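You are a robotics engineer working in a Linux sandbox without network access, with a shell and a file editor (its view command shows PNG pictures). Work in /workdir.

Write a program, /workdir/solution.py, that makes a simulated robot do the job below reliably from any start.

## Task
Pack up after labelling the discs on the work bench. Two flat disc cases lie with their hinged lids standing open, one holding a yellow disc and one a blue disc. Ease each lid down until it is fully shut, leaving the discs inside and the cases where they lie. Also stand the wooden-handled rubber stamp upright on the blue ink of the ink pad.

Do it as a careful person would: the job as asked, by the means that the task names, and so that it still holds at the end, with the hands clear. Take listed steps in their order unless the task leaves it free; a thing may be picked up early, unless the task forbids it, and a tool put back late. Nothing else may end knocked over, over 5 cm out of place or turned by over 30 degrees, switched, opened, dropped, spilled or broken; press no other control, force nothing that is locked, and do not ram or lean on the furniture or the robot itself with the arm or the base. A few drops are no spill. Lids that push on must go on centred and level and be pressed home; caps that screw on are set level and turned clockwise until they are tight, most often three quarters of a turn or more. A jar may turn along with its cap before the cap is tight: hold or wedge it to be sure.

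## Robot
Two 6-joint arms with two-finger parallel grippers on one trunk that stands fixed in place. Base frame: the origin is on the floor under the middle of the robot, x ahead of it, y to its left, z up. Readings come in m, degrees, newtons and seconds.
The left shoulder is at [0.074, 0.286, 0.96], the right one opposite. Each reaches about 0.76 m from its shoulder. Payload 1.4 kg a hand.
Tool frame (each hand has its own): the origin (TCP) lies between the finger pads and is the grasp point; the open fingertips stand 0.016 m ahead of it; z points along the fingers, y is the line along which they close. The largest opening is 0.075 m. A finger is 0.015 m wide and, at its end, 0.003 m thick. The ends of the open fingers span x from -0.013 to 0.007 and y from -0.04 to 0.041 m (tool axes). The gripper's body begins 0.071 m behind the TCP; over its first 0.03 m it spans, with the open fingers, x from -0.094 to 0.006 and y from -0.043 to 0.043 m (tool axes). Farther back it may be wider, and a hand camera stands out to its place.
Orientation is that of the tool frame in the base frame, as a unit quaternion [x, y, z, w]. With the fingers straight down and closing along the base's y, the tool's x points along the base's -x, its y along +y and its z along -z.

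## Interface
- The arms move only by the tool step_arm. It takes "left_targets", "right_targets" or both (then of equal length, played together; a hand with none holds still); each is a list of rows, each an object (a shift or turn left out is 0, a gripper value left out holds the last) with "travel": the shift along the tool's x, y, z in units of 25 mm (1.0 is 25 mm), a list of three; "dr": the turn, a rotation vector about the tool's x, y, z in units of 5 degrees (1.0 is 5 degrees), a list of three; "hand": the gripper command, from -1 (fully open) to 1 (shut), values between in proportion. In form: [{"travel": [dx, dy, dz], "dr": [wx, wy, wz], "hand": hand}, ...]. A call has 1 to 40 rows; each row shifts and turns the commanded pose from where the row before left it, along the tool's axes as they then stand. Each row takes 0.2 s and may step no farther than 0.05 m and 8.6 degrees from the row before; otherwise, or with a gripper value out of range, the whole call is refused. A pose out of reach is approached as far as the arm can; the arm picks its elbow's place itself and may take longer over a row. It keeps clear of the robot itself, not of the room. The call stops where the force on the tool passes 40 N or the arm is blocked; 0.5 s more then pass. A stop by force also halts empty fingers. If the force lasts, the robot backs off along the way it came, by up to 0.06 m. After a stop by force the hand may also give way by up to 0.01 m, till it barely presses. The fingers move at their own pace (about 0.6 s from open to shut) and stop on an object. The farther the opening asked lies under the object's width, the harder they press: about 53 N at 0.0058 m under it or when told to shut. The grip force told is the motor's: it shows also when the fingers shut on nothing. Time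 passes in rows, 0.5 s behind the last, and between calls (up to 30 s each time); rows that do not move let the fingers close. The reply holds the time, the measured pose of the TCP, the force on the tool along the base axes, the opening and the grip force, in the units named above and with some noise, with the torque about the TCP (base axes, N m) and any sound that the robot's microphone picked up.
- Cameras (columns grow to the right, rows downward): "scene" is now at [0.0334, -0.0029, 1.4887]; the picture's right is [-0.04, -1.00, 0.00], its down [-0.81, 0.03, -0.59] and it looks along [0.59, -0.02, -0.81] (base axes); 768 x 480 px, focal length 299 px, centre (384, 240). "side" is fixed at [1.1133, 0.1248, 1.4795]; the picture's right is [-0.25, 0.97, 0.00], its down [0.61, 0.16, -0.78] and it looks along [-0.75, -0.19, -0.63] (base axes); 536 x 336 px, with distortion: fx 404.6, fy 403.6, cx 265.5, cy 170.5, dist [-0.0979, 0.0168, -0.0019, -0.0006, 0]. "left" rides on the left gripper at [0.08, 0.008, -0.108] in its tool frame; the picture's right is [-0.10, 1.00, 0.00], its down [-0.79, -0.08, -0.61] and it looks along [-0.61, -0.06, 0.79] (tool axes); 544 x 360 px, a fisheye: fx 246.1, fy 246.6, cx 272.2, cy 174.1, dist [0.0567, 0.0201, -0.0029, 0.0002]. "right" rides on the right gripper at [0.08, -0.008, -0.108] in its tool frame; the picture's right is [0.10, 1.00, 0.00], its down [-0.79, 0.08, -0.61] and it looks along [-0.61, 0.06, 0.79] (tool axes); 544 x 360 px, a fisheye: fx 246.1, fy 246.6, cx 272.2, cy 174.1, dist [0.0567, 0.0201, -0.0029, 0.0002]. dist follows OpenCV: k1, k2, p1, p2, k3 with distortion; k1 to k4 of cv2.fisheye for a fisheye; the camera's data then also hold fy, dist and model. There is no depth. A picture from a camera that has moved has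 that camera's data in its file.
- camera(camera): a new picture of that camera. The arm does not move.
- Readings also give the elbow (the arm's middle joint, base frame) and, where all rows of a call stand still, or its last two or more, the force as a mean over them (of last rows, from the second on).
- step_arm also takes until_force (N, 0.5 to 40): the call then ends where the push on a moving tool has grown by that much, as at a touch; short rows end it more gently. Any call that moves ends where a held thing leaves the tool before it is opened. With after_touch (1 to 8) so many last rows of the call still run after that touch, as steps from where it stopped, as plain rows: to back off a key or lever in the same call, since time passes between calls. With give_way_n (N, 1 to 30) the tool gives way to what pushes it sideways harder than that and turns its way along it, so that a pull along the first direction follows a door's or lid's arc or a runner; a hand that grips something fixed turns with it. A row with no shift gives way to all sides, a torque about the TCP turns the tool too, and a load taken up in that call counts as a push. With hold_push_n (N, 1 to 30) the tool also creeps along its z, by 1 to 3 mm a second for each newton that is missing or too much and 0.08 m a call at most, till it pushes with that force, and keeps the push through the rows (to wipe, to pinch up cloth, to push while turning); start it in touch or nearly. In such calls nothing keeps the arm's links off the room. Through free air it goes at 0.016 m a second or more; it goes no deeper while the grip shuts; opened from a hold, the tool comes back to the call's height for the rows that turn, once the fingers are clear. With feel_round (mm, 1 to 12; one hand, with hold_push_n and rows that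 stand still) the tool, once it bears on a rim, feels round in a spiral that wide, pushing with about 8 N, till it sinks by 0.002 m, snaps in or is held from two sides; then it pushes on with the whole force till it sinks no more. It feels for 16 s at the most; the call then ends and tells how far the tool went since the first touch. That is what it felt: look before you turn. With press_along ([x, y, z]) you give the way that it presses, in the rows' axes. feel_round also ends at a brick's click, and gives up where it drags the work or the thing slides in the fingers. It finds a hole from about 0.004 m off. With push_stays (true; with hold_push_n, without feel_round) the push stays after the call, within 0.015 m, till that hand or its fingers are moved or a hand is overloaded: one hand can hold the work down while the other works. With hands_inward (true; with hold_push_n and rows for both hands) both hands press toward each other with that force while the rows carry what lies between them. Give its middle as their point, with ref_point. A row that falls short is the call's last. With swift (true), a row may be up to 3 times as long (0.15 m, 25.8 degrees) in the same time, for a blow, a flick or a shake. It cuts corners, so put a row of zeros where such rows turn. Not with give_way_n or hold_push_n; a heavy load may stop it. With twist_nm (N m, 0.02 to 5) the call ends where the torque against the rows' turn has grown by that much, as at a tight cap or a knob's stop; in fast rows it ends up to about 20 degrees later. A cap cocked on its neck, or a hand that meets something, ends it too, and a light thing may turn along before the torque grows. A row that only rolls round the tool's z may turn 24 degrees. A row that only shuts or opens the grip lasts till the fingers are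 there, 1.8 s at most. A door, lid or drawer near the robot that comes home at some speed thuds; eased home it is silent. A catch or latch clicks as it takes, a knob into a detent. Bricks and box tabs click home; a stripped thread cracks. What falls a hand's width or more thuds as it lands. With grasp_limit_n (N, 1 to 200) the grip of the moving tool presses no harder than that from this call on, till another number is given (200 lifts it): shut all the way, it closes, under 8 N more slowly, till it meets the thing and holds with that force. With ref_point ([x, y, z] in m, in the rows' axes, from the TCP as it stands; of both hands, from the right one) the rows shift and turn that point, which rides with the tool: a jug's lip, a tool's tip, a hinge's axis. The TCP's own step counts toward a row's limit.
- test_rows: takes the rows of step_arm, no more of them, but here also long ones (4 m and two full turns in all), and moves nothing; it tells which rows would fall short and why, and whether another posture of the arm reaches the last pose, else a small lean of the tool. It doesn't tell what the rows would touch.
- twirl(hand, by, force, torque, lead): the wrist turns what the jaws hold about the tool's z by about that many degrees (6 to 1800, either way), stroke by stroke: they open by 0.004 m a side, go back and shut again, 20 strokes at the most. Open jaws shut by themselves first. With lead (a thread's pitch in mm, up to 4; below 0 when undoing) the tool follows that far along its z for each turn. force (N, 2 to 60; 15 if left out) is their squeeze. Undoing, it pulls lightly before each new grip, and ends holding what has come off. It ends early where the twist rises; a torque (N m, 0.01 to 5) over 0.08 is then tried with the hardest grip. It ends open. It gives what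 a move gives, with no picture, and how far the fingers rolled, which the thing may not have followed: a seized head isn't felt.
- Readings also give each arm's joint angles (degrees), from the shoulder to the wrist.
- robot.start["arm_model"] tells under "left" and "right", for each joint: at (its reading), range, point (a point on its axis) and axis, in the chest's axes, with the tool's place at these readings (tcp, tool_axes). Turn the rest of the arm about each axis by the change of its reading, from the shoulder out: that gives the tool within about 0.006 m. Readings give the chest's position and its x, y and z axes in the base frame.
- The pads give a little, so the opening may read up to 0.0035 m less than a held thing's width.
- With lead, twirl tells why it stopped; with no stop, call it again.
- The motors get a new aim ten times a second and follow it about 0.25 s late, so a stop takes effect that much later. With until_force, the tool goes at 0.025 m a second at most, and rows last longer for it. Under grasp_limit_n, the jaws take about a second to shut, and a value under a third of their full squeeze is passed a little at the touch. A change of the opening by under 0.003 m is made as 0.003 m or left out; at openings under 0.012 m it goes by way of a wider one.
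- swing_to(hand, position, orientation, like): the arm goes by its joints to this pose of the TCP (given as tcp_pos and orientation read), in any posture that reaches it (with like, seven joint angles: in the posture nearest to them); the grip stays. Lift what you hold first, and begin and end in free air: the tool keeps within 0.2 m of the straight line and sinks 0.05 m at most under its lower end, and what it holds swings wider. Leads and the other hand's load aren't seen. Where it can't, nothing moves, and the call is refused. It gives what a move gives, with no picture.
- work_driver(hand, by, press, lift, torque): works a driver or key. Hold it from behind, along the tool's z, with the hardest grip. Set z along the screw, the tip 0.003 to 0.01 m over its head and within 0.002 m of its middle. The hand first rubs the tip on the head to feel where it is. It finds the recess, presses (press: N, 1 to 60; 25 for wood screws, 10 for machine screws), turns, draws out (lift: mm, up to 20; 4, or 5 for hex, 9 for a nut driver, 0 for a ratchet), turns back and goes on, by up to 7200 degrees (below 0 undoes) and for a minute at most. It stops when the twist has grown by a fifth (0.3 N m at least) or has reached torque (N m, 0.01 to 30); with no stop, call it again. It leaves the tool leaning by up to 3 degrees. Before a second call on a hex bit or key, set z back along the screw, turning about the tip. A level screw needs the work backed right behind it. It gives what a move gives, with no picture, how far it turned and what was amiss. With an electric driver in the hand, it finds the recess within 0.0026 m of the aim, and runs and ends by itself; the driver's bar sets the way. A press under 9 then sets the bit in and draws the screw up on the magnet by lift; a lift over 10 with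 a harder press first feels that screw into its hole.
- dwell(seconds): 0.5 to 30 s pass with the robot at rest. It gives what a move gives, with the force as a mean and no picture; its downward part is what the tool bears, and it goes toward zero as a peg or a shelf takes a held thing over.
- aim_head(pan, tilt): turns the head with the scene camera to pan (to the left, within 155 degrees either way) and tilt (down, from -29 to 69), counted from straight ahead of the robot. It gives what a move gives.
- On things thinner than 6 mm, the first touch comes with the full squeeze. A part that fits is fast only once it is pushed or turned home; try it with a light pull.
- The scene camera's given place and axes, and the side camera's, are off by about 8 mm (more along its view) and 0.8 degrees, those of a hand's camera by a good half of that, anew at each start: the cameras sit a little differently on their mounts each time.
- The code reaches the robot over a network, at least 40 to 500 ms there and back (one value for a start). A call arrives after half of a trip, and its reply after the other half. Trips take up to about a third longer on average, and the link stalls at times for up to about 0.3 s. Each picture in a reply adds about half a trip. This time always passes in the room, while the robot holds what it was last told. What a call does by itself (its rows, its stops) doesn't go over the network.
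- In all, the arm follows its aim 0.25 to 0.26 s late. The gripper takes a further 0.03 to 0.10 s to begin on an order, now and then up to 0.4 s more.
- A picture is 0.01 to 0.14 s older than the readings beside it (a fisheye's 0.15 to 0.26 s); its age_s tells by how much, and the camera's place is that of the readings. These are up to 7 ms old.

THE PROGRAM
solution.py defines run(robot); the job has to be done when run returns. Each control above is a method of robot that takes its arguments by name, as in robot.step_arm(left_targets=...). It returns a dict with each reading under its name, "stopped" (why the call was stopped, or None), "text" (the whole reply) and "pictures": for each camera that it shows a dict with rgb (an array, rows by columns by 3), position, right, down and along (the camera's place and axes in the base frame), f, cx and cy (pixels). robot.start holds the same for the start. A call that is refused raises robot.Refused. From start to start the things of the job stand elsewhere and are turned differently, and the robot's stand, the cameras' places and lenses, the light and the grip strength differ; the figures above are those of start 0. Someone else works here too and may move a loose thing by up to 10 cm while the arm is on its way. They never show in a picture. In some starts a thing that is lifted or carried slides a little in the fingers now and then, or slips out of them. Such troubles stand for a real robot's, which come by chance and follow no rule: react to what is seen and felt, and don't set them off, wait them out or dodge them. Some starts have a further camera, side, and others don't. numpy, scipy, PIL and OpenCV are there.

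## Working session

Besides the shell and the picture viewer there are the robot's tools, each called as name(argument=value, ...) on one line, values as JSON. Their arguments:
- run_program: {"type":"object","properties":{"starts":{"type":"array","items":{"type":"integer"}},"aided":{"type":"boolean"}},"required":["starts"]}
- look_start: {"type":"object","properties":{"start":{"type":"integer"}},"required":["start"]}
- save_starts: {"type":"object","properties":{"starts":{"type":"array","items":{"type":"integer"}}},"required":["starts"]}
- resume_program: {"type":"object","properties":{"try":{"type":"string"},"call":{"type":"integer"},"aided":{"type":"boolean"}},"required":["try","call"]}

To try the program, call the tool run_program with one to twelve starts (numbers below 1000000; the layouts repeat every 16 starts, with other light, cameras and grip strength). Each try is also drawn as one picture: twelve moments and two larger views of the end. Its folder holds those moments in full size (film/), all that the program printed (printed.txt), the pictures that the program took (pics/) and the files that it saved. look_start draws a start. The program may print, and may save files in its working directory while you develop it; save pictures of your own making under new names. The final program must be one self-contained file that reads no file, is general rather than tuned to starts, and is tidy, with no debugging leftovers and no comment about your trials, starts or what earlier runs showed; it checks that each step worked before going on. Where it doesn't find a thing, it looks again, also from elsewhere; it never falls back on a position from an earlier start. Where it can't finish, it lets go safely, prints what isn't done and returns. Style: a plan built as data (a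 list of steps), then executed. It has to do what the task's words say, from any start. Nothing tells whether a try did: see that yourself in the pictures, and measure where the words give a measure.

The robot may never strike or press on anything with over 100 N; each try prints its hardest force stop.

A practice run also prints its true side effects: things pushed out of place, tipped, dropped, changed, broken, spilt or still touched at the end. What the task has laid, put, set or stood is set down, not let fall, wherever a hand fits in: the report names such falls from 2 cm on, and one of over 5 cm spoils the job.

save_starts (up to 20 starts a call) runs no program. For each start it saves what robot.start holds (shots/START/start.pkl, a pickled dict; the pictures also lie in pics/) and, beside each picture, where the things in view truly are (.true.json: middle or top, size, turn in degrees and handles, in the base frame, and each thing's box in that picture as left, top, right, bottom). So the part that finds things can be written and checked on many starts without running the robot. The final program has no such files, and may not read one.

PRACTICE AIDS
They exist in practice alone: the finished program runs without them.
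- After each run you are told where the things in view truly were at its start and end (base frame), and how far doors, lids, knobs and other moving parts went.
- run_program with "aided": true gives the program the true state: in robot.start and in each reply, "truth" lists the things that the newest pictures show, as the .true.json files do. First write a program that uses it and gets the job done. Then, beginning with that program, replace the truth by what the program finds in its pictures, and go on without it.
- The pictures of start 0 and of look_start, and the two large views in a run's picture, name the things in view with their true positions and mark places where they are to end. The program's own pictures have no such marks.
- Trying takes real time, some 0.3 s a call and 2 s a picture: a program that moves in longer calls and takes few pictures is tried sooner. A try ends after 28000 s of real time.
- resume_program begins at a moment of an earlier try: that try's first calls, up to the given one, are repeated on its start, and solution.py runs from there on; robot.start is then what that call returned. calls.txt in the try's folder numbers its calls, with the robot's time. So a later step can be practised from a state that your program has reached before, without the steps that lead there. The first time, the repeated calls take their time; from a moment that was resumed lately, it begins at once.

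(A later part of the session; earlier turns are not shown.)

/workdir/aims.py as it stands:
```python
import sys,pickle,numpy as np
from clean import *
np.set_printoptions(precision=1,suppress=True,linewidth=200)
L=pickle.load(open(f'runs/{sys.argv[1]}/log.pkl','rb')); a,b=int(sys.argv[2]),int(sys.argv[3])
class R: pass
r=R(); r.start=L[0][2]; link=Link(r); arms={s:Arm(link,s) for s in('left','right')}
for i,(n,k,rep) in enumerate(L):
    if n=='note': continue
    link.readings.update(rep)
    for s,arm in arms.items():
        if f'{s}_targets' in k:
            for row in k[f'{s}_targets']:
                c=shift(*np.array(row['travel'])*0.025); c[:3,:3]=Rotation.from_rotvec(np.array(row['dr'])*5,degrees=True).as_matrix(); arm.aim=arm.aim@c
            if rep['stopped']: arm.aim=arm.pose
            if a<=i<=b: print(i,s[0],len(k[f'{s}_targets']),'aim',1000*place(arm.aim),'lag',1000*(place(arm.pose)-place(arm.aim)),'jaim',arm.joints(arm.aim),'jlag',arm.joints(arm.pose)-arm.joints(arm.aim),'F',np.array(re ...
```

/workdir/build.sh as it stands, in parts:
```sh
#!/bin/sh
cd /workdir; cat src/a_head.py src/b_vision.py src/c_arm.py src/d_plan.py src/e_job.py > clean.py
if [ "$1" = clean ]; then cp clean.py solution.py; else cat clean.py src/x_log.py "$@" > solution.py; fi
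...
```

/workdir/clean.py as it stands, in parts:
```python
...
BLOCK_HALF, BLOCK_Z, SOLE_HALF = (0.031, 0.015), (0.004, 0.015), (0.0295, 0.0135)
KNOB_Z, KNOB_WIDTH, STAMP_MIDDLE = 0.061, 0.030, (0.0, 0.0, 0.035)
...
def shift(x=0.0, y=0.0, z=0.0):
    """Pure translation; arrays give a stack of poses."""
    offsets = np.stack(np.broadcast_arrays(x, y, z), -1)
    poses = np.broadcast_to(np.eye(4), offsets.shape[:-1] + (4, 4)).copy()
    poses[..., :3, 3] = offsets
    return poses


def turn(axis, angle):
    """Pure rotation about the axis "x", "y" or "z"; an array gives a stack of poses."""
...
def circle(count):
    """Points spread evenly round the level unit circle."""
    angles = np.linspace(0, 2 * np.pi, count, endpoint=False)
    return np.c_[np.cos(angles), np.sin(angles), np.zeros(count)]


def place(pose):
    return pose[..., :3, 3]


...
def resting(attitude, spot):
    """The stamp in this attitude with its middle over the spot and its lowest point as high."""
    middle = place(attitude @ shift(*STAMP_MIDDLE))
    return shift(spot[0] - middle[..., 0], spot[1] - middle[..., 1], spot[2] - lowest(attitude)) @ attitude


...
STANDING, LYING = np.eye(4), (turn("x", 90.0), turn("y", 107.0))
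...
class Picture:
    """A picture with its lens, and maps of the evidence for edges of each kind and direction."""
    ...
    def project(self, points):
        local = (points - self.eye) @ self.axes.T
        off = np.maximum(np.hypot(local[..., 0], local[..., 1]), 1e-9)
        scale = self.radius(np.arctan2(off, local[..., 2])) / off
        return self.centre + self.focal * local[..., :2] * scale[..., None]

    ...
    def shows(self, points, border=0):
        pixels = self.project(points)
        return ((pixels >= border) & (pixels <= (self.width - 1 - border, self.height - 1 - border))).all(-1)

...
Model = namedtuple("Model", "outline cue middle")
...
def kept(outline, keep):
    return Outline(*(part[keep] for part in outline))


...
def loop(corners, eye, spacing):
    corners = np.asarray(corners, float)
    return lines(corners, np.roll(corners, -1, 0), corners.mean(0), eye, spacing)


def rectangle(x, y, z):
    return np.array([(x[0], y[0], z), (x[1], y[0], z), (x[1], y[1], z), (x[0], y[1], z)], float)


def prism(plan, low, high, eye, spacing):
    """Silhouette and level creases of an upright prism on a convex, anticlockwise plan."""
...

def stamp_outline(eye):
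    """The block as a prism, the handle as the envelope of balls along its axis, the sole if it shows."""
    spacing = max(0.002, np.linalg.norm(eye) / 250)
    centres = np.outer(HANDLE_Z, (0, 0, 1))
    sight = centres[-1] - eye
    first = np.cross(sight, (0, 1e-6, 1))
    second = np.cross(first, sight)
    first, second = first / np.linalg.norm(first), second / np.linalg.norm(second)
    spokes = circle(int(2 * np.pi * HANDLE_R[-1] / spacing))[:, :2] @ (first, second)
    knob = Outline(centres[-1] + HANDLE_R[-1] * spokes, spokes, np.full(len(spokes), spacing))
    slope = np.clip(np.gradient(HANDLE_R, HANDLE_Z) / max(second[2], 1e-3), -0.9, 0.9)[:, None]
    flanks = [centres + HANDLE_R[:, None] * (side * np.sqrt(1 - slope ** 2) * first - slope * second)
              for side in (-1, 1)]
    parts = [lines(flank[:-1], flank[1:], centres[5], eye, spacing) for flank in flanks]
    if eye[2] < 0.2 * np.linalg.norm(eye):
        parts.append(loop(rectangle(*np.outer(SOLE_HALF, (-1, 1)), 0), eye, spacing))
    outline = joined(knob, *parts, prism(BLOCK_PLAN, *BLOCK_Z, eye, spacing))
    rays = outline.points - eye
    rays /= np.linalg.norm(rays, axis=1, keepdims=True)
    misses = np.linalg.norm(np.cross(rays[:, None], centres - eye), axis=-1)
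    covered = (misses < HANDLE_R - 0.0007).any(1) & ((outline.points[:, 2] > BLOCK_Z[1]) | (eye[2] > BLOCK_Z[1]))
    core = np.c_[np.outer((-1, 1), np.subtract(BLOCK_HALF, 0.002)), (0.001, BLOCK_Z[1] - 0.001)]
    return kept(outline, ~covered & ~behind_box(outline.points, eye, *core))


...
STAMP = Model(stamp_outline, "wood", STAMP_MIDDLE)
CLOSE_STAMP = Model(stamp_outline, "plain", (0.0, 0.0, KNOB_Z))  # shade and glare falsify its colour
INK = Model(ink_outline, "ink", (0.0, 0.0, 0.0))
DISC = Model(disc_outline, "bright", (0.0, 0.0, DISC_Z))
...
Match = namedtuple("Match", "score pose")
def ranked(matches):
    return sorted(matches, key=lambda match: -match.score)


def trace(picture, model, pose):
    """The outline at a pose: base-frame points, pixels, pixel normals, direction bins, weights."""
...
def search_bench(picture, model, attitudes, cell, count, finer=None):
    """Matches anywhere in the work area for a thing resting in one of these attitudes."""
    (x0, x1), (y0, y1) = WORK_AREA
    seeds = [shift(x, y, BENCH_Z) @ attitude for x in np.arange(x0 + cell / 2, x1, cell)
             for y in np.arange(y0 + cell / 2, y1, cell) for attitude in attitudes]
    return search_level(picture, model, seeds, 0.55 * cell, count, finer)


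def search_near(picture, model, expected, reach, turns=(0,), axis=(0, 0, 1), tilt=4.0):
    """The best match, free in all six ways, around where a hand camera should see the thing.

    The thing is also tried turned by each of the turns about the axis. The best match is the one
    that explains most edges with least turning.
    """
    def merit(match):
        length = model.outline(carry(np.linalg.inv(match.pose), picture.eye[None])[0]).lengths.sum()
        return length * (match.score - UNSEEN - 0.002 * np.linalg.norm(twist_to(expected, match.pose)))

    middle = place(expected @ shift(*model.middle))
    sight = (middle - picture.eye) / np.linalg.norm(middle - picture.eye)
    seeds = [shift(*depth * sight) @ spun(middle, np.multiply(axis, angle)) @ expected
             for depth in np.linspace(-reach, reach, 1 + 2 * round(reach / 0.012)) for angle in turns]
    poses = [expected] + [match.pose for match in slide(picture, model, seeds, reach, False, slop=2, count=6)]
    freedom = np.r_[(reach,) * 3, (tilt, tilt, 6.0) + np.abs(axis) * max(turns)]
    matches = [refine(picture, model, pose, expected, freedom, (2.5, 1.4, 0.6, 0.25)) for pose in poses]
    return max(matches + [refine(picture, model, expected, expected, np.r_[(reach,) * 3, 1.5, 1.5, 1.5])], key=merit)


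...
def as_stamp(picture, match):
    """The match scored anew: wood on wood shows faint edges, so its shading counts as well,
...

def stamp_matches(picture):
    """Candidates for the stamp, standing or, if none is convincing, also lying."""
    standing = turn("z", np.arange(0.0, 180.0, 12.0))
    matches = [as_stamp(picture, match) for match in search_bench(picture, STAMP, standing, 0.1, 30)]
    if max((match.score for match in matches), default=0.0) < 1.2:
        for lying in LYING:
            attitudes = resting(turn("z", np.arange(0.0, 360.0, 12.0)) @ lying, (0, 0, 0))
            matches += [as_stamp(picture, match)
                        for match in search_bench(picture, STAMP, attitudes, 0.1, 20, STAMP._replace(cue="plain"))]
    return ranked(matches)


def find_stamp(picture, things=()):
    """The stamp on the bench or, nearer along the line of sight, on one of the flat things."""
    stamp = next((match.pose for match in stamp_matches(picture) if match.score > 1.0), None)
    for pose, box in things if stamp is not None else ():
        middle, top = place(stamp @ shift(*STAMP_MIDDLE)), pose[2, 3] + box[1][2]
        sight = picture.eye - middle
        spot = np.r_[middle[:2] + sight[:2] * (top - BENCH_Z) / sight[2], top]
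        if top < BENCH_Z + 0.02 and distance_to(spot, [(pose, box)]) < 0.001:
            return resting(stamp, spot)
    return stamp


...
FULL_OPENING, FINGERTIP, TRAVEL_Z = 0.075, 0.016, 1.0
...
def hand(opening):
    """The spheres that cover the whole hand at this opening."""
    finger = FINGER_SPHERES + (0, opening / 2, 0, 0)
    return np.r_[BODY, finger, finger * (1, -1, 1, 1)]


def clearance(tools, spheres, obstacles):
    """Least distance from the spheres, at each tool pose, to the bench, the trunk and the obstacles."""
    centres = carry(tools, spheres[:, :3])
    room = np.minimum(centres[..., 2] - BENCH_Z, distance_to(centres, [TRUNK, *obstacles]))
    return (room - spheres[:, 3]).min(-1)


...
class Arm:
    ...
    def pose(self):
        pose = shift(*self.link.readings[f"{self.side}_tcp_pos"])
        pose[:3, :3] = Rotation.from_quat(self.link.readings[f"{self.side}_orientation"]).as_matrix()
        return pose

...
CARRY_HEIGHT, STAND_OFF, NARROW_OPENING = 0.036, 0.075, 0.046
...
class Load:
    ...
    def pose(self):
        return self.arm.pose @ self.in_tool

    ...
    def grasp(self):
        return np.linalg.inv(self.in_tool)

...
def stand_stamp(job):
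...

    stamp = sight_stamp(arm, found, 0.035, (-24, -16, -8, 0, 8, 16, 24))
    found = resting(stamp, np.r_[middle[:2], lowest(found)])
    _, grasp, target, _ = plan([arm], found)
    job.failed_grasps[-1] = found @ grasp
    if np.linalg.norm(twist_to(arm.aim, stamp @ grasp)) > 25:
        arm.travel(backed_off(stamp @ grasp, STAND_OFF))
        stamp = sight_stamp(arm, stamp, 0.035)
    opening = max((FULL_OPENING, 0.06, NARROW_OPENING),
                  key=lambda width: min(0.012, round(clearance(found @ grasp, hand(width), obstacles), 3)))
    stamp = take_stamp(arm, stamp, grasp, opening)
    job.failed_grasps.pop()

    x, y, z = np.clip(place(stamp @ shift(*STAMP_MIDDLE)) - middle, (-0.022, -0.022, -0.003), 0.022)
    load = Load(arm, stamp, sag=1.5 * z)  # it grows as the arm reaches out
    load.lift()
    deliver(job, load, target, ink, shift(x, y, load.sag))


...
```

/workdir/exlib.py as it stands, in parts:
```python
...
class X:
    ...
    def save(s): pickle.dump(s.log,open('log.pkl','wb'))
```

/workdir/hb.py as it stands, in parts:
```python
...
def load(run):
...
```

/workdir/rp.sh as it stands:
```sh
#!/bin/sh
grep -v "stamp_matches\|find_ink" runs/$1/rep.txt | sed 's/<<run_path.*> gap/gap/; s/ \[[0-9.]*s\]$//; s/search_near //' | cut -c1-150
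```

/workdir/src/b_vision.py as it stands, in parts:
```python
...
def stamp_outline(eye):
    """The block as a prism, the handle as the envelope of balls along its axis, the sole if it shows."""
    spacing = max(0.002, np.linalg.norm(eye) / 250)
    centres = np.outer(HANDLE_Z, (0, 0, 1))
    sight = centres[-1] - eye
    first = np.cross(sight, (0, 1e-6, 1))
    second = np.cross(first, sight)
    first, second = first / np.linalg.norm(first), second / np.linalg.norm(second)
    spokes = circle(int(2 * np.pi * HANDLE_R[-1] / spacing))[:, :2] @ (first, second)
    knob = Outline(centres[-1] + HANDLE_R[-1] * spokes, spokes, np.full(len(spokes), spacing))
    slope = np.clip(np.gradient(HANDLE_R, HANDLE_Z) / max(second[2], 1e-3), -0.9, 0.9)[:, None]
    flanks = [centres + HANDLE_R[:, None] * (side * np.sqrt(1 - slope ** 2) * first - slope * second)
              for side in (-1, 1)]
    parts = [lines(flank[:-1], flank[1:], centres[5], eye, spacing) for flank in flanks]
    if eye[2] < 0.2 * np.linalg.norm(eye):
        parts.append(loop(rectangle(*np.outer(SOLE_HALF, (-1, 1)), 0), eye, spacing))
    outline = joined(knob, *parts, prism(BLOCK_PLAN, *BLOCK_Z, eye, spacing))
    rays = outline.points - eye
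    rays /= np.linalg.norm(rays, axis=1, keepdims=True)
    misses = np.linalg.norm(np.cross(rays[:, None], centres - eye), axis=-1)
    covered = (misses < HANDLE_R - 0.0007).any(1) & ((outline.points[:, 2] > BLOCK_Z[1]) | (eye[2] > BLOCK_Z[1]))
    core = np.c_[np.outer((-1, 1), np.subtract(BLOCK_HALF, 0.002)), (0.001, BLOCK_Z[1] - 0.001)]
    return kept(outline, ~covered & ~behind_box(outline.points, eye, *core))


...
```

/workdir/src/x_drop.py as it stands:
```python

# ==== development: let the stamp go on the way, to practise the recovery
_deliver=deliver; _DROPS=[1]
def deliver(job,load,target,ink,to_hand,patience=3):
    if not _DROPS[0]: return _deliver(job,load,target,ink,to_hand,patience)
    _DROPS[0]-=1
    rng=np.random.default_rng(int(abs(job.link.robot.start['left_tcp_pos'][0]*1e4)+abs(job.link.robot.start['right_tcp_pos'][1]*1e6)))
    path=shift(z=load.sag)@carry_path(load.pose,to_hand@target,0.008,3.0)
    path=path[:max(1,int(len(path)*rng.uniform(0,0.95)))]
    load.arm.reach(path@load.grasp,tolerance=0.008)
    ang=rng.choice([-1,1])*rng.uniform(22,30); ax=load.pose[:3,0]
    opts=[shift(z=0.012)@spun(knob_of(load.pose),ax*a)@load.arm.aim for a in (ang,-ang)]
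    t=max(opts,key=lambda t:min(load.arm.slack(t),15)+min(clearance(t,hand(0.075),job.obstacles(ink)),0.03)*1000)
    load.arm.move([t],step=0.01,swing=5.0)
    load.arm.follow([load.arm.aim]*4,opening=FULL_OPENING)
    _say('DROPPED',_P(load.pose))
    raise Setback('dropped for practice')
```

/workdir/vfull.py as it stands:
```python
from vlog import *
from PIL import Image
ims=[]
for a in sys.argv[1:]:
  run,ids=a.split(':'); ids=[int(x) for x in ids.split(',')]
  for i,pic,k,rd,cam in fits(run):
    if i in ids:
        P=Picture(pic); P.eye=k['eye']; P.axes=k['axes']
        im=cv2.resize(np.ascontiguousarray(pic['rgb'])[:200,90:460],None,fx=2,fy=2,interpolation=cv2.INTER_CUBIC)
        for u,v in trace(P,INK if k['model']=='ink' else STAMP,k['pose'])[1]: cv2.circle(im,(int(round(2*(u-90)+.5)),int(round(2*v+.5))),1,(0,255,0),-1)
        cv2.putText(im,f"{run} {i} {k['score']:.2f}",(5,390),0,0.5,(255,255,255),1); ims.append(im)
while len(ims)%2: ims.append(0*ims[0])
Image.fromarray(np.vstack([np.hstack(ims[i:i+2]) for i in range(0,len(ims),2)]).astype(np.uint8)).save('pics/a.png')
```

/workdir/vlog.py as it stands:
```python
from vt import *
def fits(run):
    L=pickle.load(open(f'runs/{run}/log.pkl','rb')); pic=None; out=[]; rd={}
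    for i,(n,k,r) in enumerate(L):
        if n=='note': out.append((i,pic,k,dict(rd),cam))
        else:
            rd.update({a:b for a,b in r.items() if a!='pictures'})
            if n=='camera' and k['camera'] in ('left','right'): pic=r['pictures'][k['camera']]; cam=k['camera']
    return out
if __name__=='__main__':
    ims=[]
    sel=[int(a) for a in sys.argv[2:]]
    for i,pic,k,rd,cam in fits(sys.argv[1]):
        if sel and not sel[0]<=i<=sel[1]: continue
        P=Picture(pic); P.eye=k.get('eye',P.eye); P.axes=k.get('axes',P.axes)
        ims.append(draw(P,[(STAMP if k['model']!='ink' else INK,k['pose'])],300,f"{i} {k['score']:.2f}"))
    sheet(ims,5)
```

View /workdir/pics/a.png

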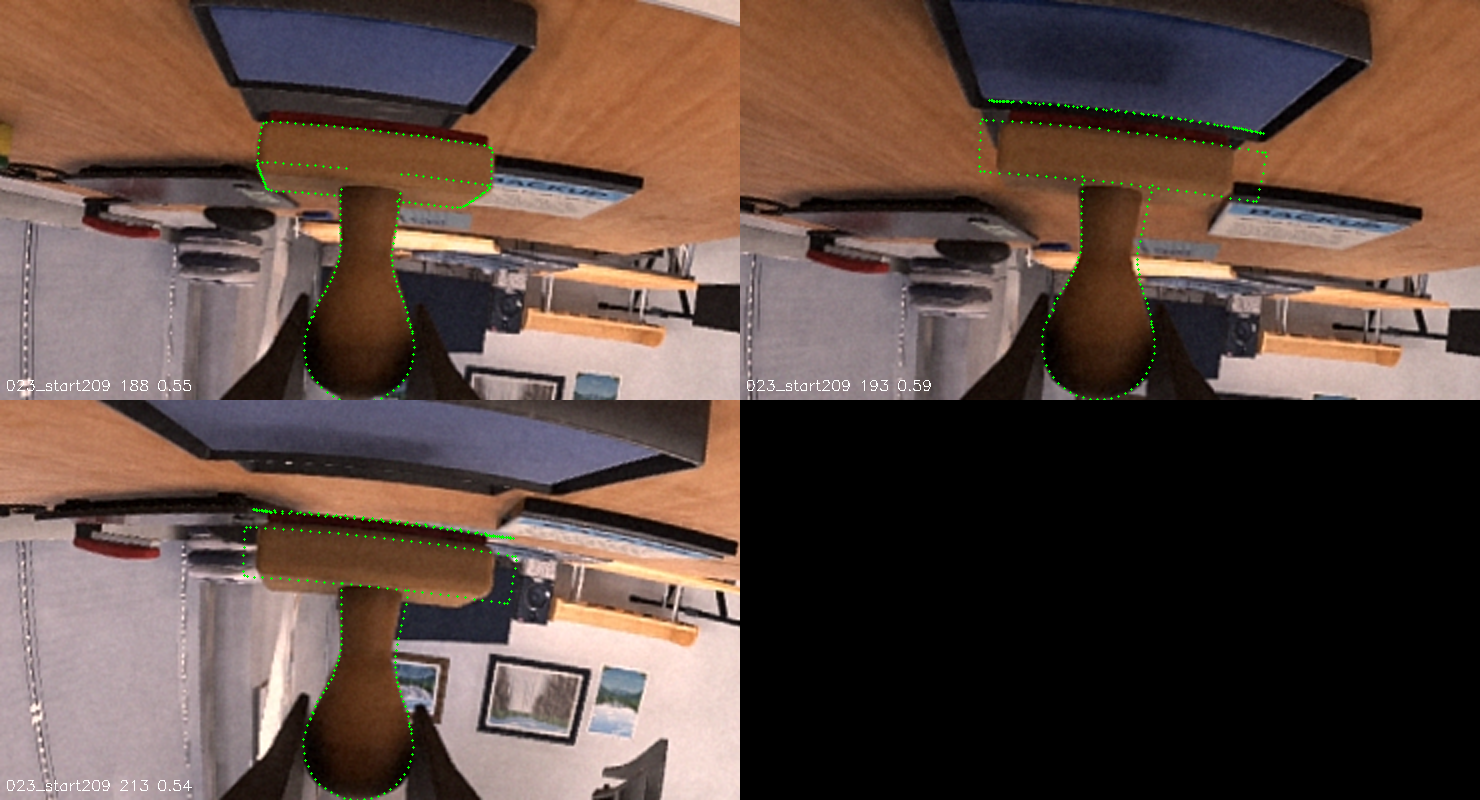

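```bash
cd /workdir; python3 vfull.py 023_start205:74,91,97,107 2>&1 | tail -3
```

```text
(no output)
```

View /workdir/pics/a.png

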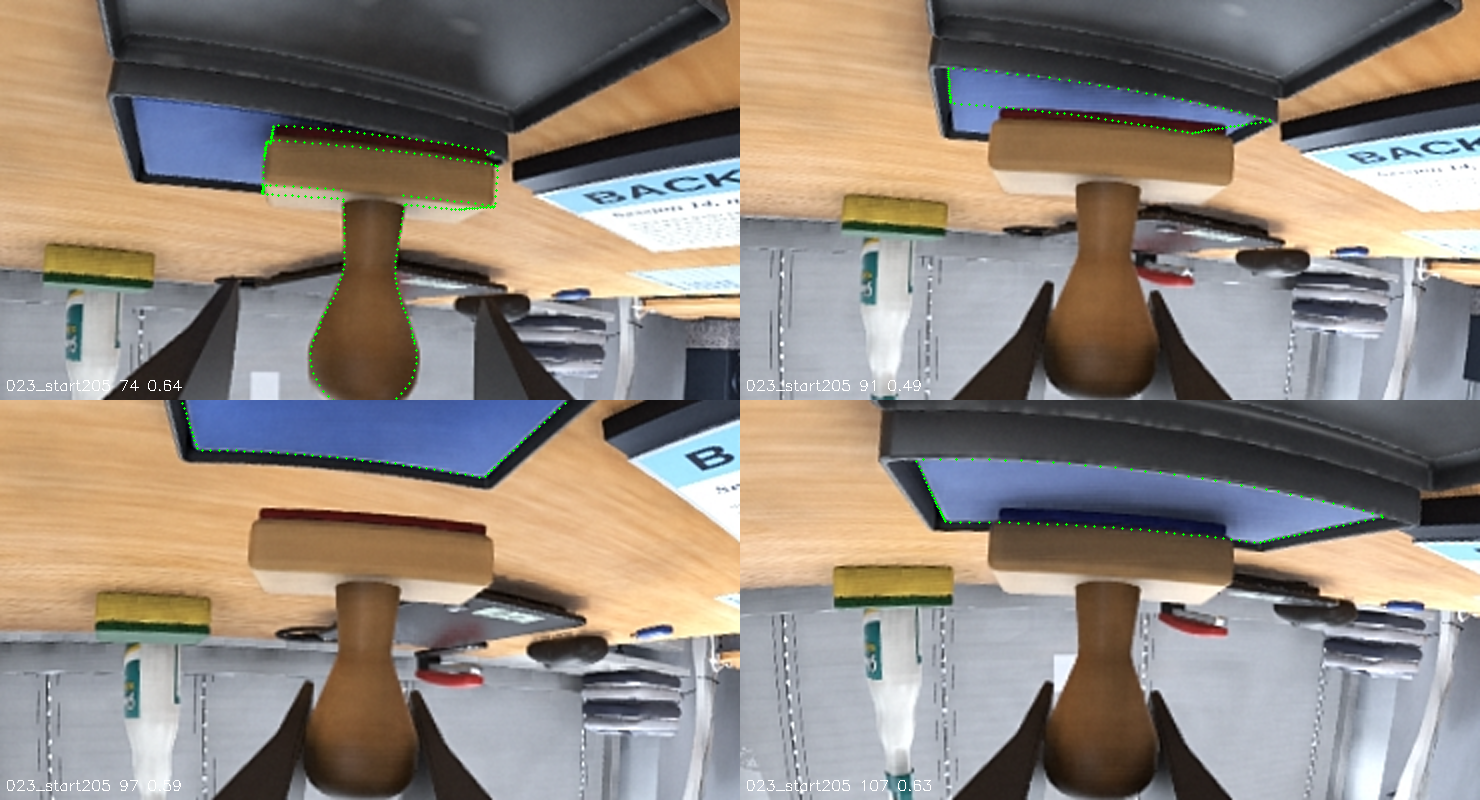

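```bash
cd /workdir; sed -i 's/    if eye\[2\] < 0.2 \* np.linalg.norm(eye):/    if eye[2] < -0.05 * np.linalg.norm(eye):/' src/b_vision.py; ./build.sh src/x_drop.py; python3 aims.py 023_start203 66 78; python3 - <<'E'
import pickle,numpy as np
L=pickle.load(open('runs/023_start203/log.pkl','rb'))
for i in (74,76,77,95,99,102,104):
    r=L[i][2]
    if 'left_orientation' in r:
        from scipy.spatial.transform import Rotation as R
        M=R.from_quat(r['left_orientation']).as_matrix(); print(i,r['left_tcp_pos'],'z',M[:,2].round(2),'y',M[:,1].round(2),r['left_joint angles'],r['left_finger_gap'],r['left_force'])
E
python3 vfull.py 023_start203:71,75,103,125
```

```text
1374 solution.py
67 l 4 aim [520.1   4.9 850. ] lag [-1.7 -3.3  6.7] jaim [-38.   42.1  84.9  14.3  24.7 -27.6] jlag [-0.3 -0.7 -0.3  0.7 -0.1  0.1] F [-0.3  1.4  1.9]
68 l 2 aim [522.2   6.3 853. ] lag [-1.9 -1.9  3.4] jaim [-37.7  42.   84.4  14.8  24.6 -27.4] jlag [-0.3 -0.5  0.1  0.2  0.1 -0.1] F [-3.9  2.8 -0.7]
69 l 2 aim [522.5   4.8 856.2] lag [-1.5 -1.1  2.6] jaim [-37.8  42.   83.6  15.6  24.6 -27.5] jlag [-0.2 -0.5  0.5 -0.2 -0.1  0. ] F [-3.6  2.9 -0.2]
72 l 6 aim [556.9   3.9 812.3] lag [-1.9  0.2  4.9] jaim [-35.8  52.5  75.   13.6  24.5 -27.3] jlag [-0.1 -0.9  0.6  0.2  0.2 -0. ] F [-5.   3.6  2.5]
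73 l 2 aim [557.2   2.7 810. ] lag [-1.7  1.4  4. ] jaim [-35.9  53.   74.7  13.5  24.6 -27.4] jlag [ 0.  -0.8  0.6  0.4 -0.   0. ] F [-4.9  3.8  1.3]
76 l 4 aim [579.7   3.6 783. ] lag [ 1.  -1.   9.7] jaim [-34.4  60.1  67.7  13.1  24.  -26.5] jlag [-0.2 -1.1  0.1  0.3  0.5 -0.2] F [-5.   2.4  2. ]
77 l 2 aim [577.    6.  777.4] lag [ 5.2 -3.9 14.2] jaim [-34.4  59.8  69.6  11.4  23.9 -26.5] jlag [-0.2 -0.8 -1.3  0.8  0.5 -0.2] F [ 1.9 -1.5  3.3]
78 l 9 aim [528.1   1.7 866.1] lag [ 2.3  0.3 -5.5] jaim [-38.2  42.4  80.9  17.5  26.8 -29.8] jlag [ 0.2  1.2 -1.2  0.6 -0.3  0.3] F [ 6.7 -5.6 -0.5]
76 [0.5807, 0.0026, 0.7927] z [ 0.71  0.01 -0.7 ] y [-0.02  1.   -0.  ] [34.6, 59.0, 0.0, 67.8, 13.4, 114.4, 26.7] 0.0747 [-5.0, 2.4, 2.0]
77 [0.5822, 0.0021, 0.7916] z [ 0.72  0.01 -0.69] y [-0.02  1.   -0.01] [34.6, 59.0, 0.0, 68.5, 12.0, 114.5, 26.7] 0.0747 [1.9, -1.5, 3.3]
104 [0.6316, 0.0125, 0.7906] z [ 0.71  0.02 -0.7 ] y [-0.03  1.   -0.  ] [30.9, 70.6, 0.0, 45.3, 23.4, 112.5, 24.1] 0.016 [0.9, -1.3, 2.1]
```

View /workdir/pics/a.png

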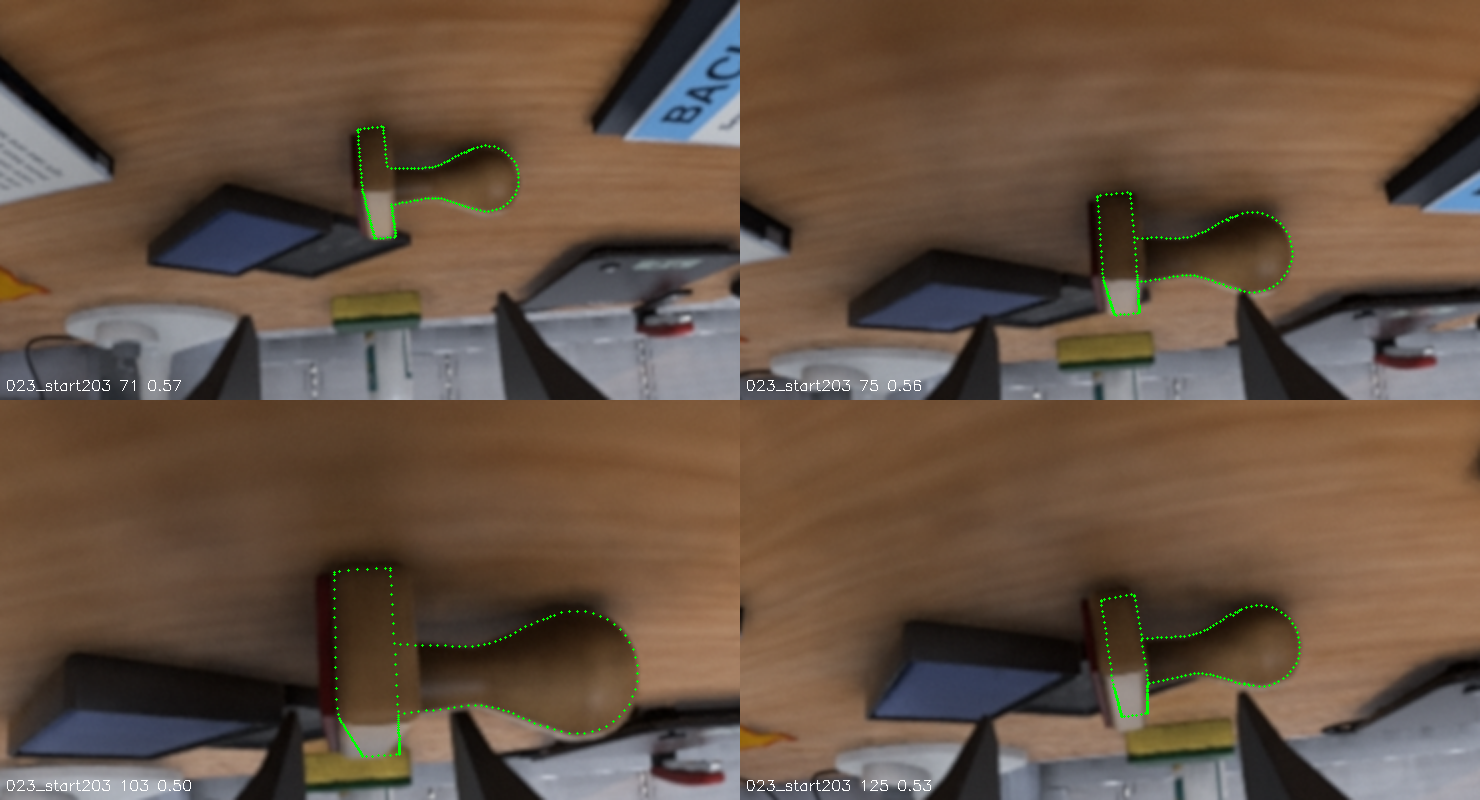

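```bash
cd /workdir; ./rp.sh 023_start208 | sed -n '/DROPPED/,/SETBACK/p' | cut -c1-125; python3 aims.py 023_start208 60 90 | cut -c1-60 | tail -12; ./rp.sh 023_start210 | sed -n '/DROPPED/,/SETBACK/p' | cut -c1-125; python3 vfull.py 023_start209:68,72,85,88
```

```text
  107 #54 DROPPED (356 -31 821 h9 l27)
  113 #57 find_stamp_on_ink None 
  113 #58 find_stamp (407 39 775 h83 l90) 
  113 #58 plan_stamp_move right cost 27.9 BLOCK tilt -180 -> (342 80 775 h30 l90) 
  151 #62 0.61 (403 43 776 h80 l91) plain d [-5.   0.9 -0. ] TRUE [0.467, 0.034, 0.776] tilt 89
  151 #62 plan_stamp_move right cost 27.9 BLOCK tilt -180 -> (342 80 775 h30 l90) 
  174 #68 0.57 (401 44 779 h80 l92) plain d [-1.6  0.2  2. ] TRUE [0.467, 0.034, 0.776] tilt 89
  180 #74 0.59 (402 43 777 h80 l92) plain d [ 0.8 -0.4 -2.4] TRUE [0.467, 0.034, 0.776] tilt 89
  183 #78 0.50 (407 47 769 h80 l91) plain d [ 5.3  4.  -6.1] TRUE [0.468, 0.035, 0.776] tilt 89
  188 #84 0.48 (413 50 768 h81 l90) plain d [ 5.9  4.9 -1. ] TRUE [0.473, 0.04, 0.776] tilt 89
  189 #85 take_stamp SETBACK the hand has met something on its way to the stamp
71 r 2 aim [401.8  15.5 826.9] lag [ 0.7 -1.2  1. ] jaim [ 4
72 r 2 aim [403.   16.9 829.4] lag [ 0.7 -0.9  2.9] jaim [ 4
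75 r 5 aim [404.9  21.1 786.6] lag [1.7 1.  5.4] jaim [ 44. 
76 r 2 aim [403.8  19.2 784.2] lag [2.1 1.7 4.6] jaim [ 43.9
79 r 2 aim [408.8  22.3 778.7] lag [0.9 0.8 7.3] jaim [ 43.8
80 r 2 aim [410.   23.2 776.1] lag [-0.   0.1  9.8] jaim [ 4
81 r 2 aim [410.9  24.  773.6] lag [ 0.5 -0.1 11.9] jaim [ 4
82 r 2 aim [410.4  24.1 771.4] lag [ 1.1  0.  14. ] jaim [ 4
85 r 2 aim [416.   27.7 768.4] lag [ 2.7  0.9 16.5] jaim [ 4
86 r 10 aim [415.4  15.4 881.2] lag [ -1.3   0.1 -10. ] jaim
87 r 23 aim [ 240. -450. 1020.] lag [ 1.8 -1.  -0.6] jaim [-
90 r 22 aim [422.  -20.9 873. ] lag [ 1.8 -0.4  2.7] jaim [ 
  100 #52 DROPPED (410 -20 823 h85 l28)
  110 #55 find_stamp_on_ink None 
  110 #56 find_stamp (400 -12 775 h-95 l90) 
  110 #56 plan_stamp_move right cost 24.8 tilt 54 -> (410 0 760 h150 l0) 
  144 #61 0.62 (394 -8 777 h-92 l91) plain d [-6.4  0.1  0.6] TRUE [0.337, -0.018, 0.776] tilt 89
  144 #61 plan_stamp_move right cost 30.7 BLOCK tilt -180 -> (390 -17 775 h-120 l90) 
  163 #64 0.57 (398 -8 765 h-92 l90) plain d [  4.1   0.2 -11.2] TRUE [0.337, -0.018, 0.776] tilt 89
  167 #69 0.56 (398 -10 767 h-92 l91) plain d [-0.5 -1.5  1.5] TRUE [0.337, -0.018, 0.776] tilt 89
  170 #73 0.49 (399 -15 775 h-92 l90) plain d [ 1.2 -4.6  8.5] TRUE [0.337, -0.018, 0.776] tilt 89
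  174 #77 0.48 (398 -15 774 h-93 l90) plain d [-0.8  0.6 -0.5] TRUE [0.337, -0.016, 0.776] tilt 89
  179 #78 take_stamp (398 -15 774 h-93 l90) droop [0. 0. 0.] gap 0.0165 kit [-22.2  52.9  11.9]
  182 #82 0.53 (399 -14 814 h-93 l91) plain d [ 0.3 -0.1  1. ] TRUE [0.338, -0.014, 0.813] tilt 89
  182 #82 look  gap 0.0165 kit [-22.3  52.5  10.9] pose (399 -14 814 h-93 l91)
  186 #85 0.49 (387 -28 811 h-121 l89) plain d [ 0.9 -1.7  1.4] TRUE [0.335, 0.003, 0.811] tilt 88
  186 #85 look  gap 0.0165 kit [-21.4  51.    9.5] pose (387 -28 811 h-121 l89)
  205 #102 touch_down True [29.6 67.6] lag [1.4 1.1 9.6]
  214 #106 find_stamp_on_ink None 
  214 #107 find_stamp (386 -12 775 h-125 l90) 
  214 #107 plan_stamp_move right cost 16.3 tilt 57 -> (410 0 760 h150 l0) 
  246 #111 0.62 (381 -11 774 h-121 l88) plain d [-6.8 -2.8  1.5] TRUE [0.333, 0.011, 0.776] tilt 89
  246 #111 plan_stamp_move right cost 16.2 tilt 57 -> (410 0 760 h150 l0) 
  259 #116 0.22 (402 -27 791 h-115 l89) plain d [ 17.8 -20.7  16.1] TRUE [0.383, 0.001, 0.776] tilt 89
  259 #116 take_stamp SETBACK the stamp is not where it was
```

View /workdir/pics/a.png

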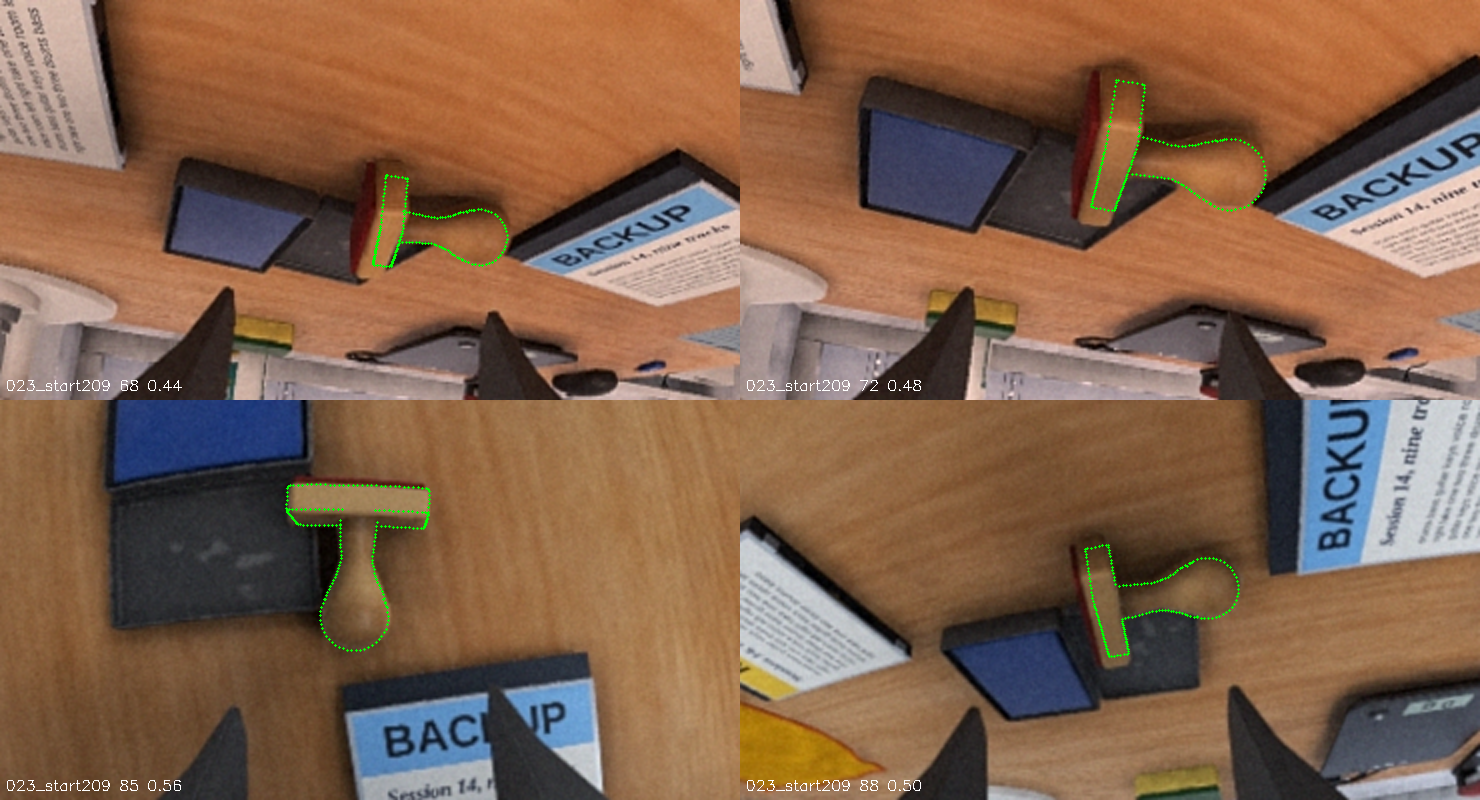

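```bash
cd /workdir; python3 - <<'E'
p='src/b_vision.py'; s=open(p).read()
s=s.replace('''def stamp_outline(eye):
    """The block as a prism, the handle as the envelope of balls along its axis, the sole if it shows."""''','''def stamp_outline(eye, with_sole=False):
    """The block and the sole as prisms, the handle as the envelope of balls along its axis."""''')
s=s.replace('''    if eye[2] < -0.05 * np.linalg.norm(eye):
        parts.append(loop(rectangle(*np.outer(SOLE_HALF, (-1, 1)), 0), eye, spacing))
''','''    if with_sole:
        sole = prism(rectangle(*np.outer(SOLE_HALF, (-1, 1)), 0)[:, :2], 0.0, BLOCK_Z[0], eye, spacing)
        parts.append(kept(sole, sole.points[:, 2] < BLOCK_Z[0] - 0.0001))
''')
s=s.replace('''INK = Model(ink''','''LYING_STAMP = Model(partial(stamp_outline, with_sole=True), "plain", STAMP_MIDDLE)
INK = Model(ink''')
old=s[s.index("def stamp_matches"):s.index("def find_stamp(")]
new='''def stamp_matches(picture):
    """Candidates for the stamp. If none that stands is convincing, all its resting attitudes are
    tried, and fitted whatever their colour. It seldom comes to lie on the short end of its block."""
    spins = turn("z", np.arange(0.0, 360.0, 12.0))
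    matches = [as_stamp(picture, match) for match in search_bench(picture, STAMP, spins[:15], 0.1, 30)]
    if max((match.score for match in matches), default=0.0) < 1.2:
        for attitudes, handicap in ((spins[:15], 0.0), (spins @ LYING[0], 0.0), (spins @ LYING[1], 0.2)):
            for match in search_bench(picture, STAMP, resting(attitudes, (0, 0, 0)), 0.1, 15, LYING_STAMP):
                matches.append(Match(as_stamp(picture, match).score - handicap, match.pose))
    return ranked(matches)


'''
s=s.replace(old,new)
open(p,'w').write(s)
p='src/e_job.py'; s=open(p).read()
s=s.replace('''    opening = max((FULL_OPENING, 0.06, NARROW_OPENING),
                  key=lambda width: min(0.012, round(clearance(found @ grasp, hand(width), obstacles), 3)))
''','''    widths = (NARROW_OPENING,) if grasp[2, 3] < BLOCK_Z[1] else (FULL_OPENING, 0.06, NARROW_OPENING)
    opening = max(widths, key=lambda width: min(0.012, round(clearance(found @ grasp, hand(width), obstacles), 3)))
''')
open(p,'w').write(s)
E
./build.sh src/x_drop.py; cat > l6.py <<'E'
from vlog import *
import clean as C
from PIL import Image
LS=C.Model(C.LYING_STAMP.outline,'plain',(0,0,C.KNOB_Z))
ims=[]
for a in sys.argv[1:]:
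  run,ids=a.split(':'); ids=[int(x) for x in ids.split(',')]
  for i,pic,k,rd,cam in fits(run):
    if i in ids:
      for model,tilt in ((C.CLOSE_STAMP,2.),(LS,2.),(LS,5.)):
        P=C.Picture(pic); P.eye=k['eye']; P.axes=k['axes']
        m=C.search_near(P,model,k['expected'],0.035,(-24,-16,-8,0,8,16,24),tilt=tilt)
        u0,v0=np.maximum(P.project(C.place(m.pose@C.shift(*C.STAMP_MIDDLE))).astype(int)-(70,50),0)
        im=cv2.resize(np.ascontiguousarray(pic['rgb'])[v0:v0+100,u0:u0+140],(420,300),interpolation=cv2.INTER_CUBIC)
        for u,v in C.trace(P,model,m.pose)[1]: cv2.circle(im,(int(round(3*(u-u0)+1)),int(round(3*(v-v0)+1))),1,(0,255,0),-1)
        cv2.putText(im,f"{i} {m.score:.2f} {(1000*C.place(m.pose)).round()}",(5,290),0,0.5,(255,255,255),1); ims.append(im)
Image.fromarray(np.vstack([np.hstack(ims[i:i+3]) for i in range(0,len(ims),3)]).astype(np.uint8)).save('pics/a.png')
E
python3 l6.py 023_start209:68,88,104 023_start203:114
```

```text
1376 solution.py
```

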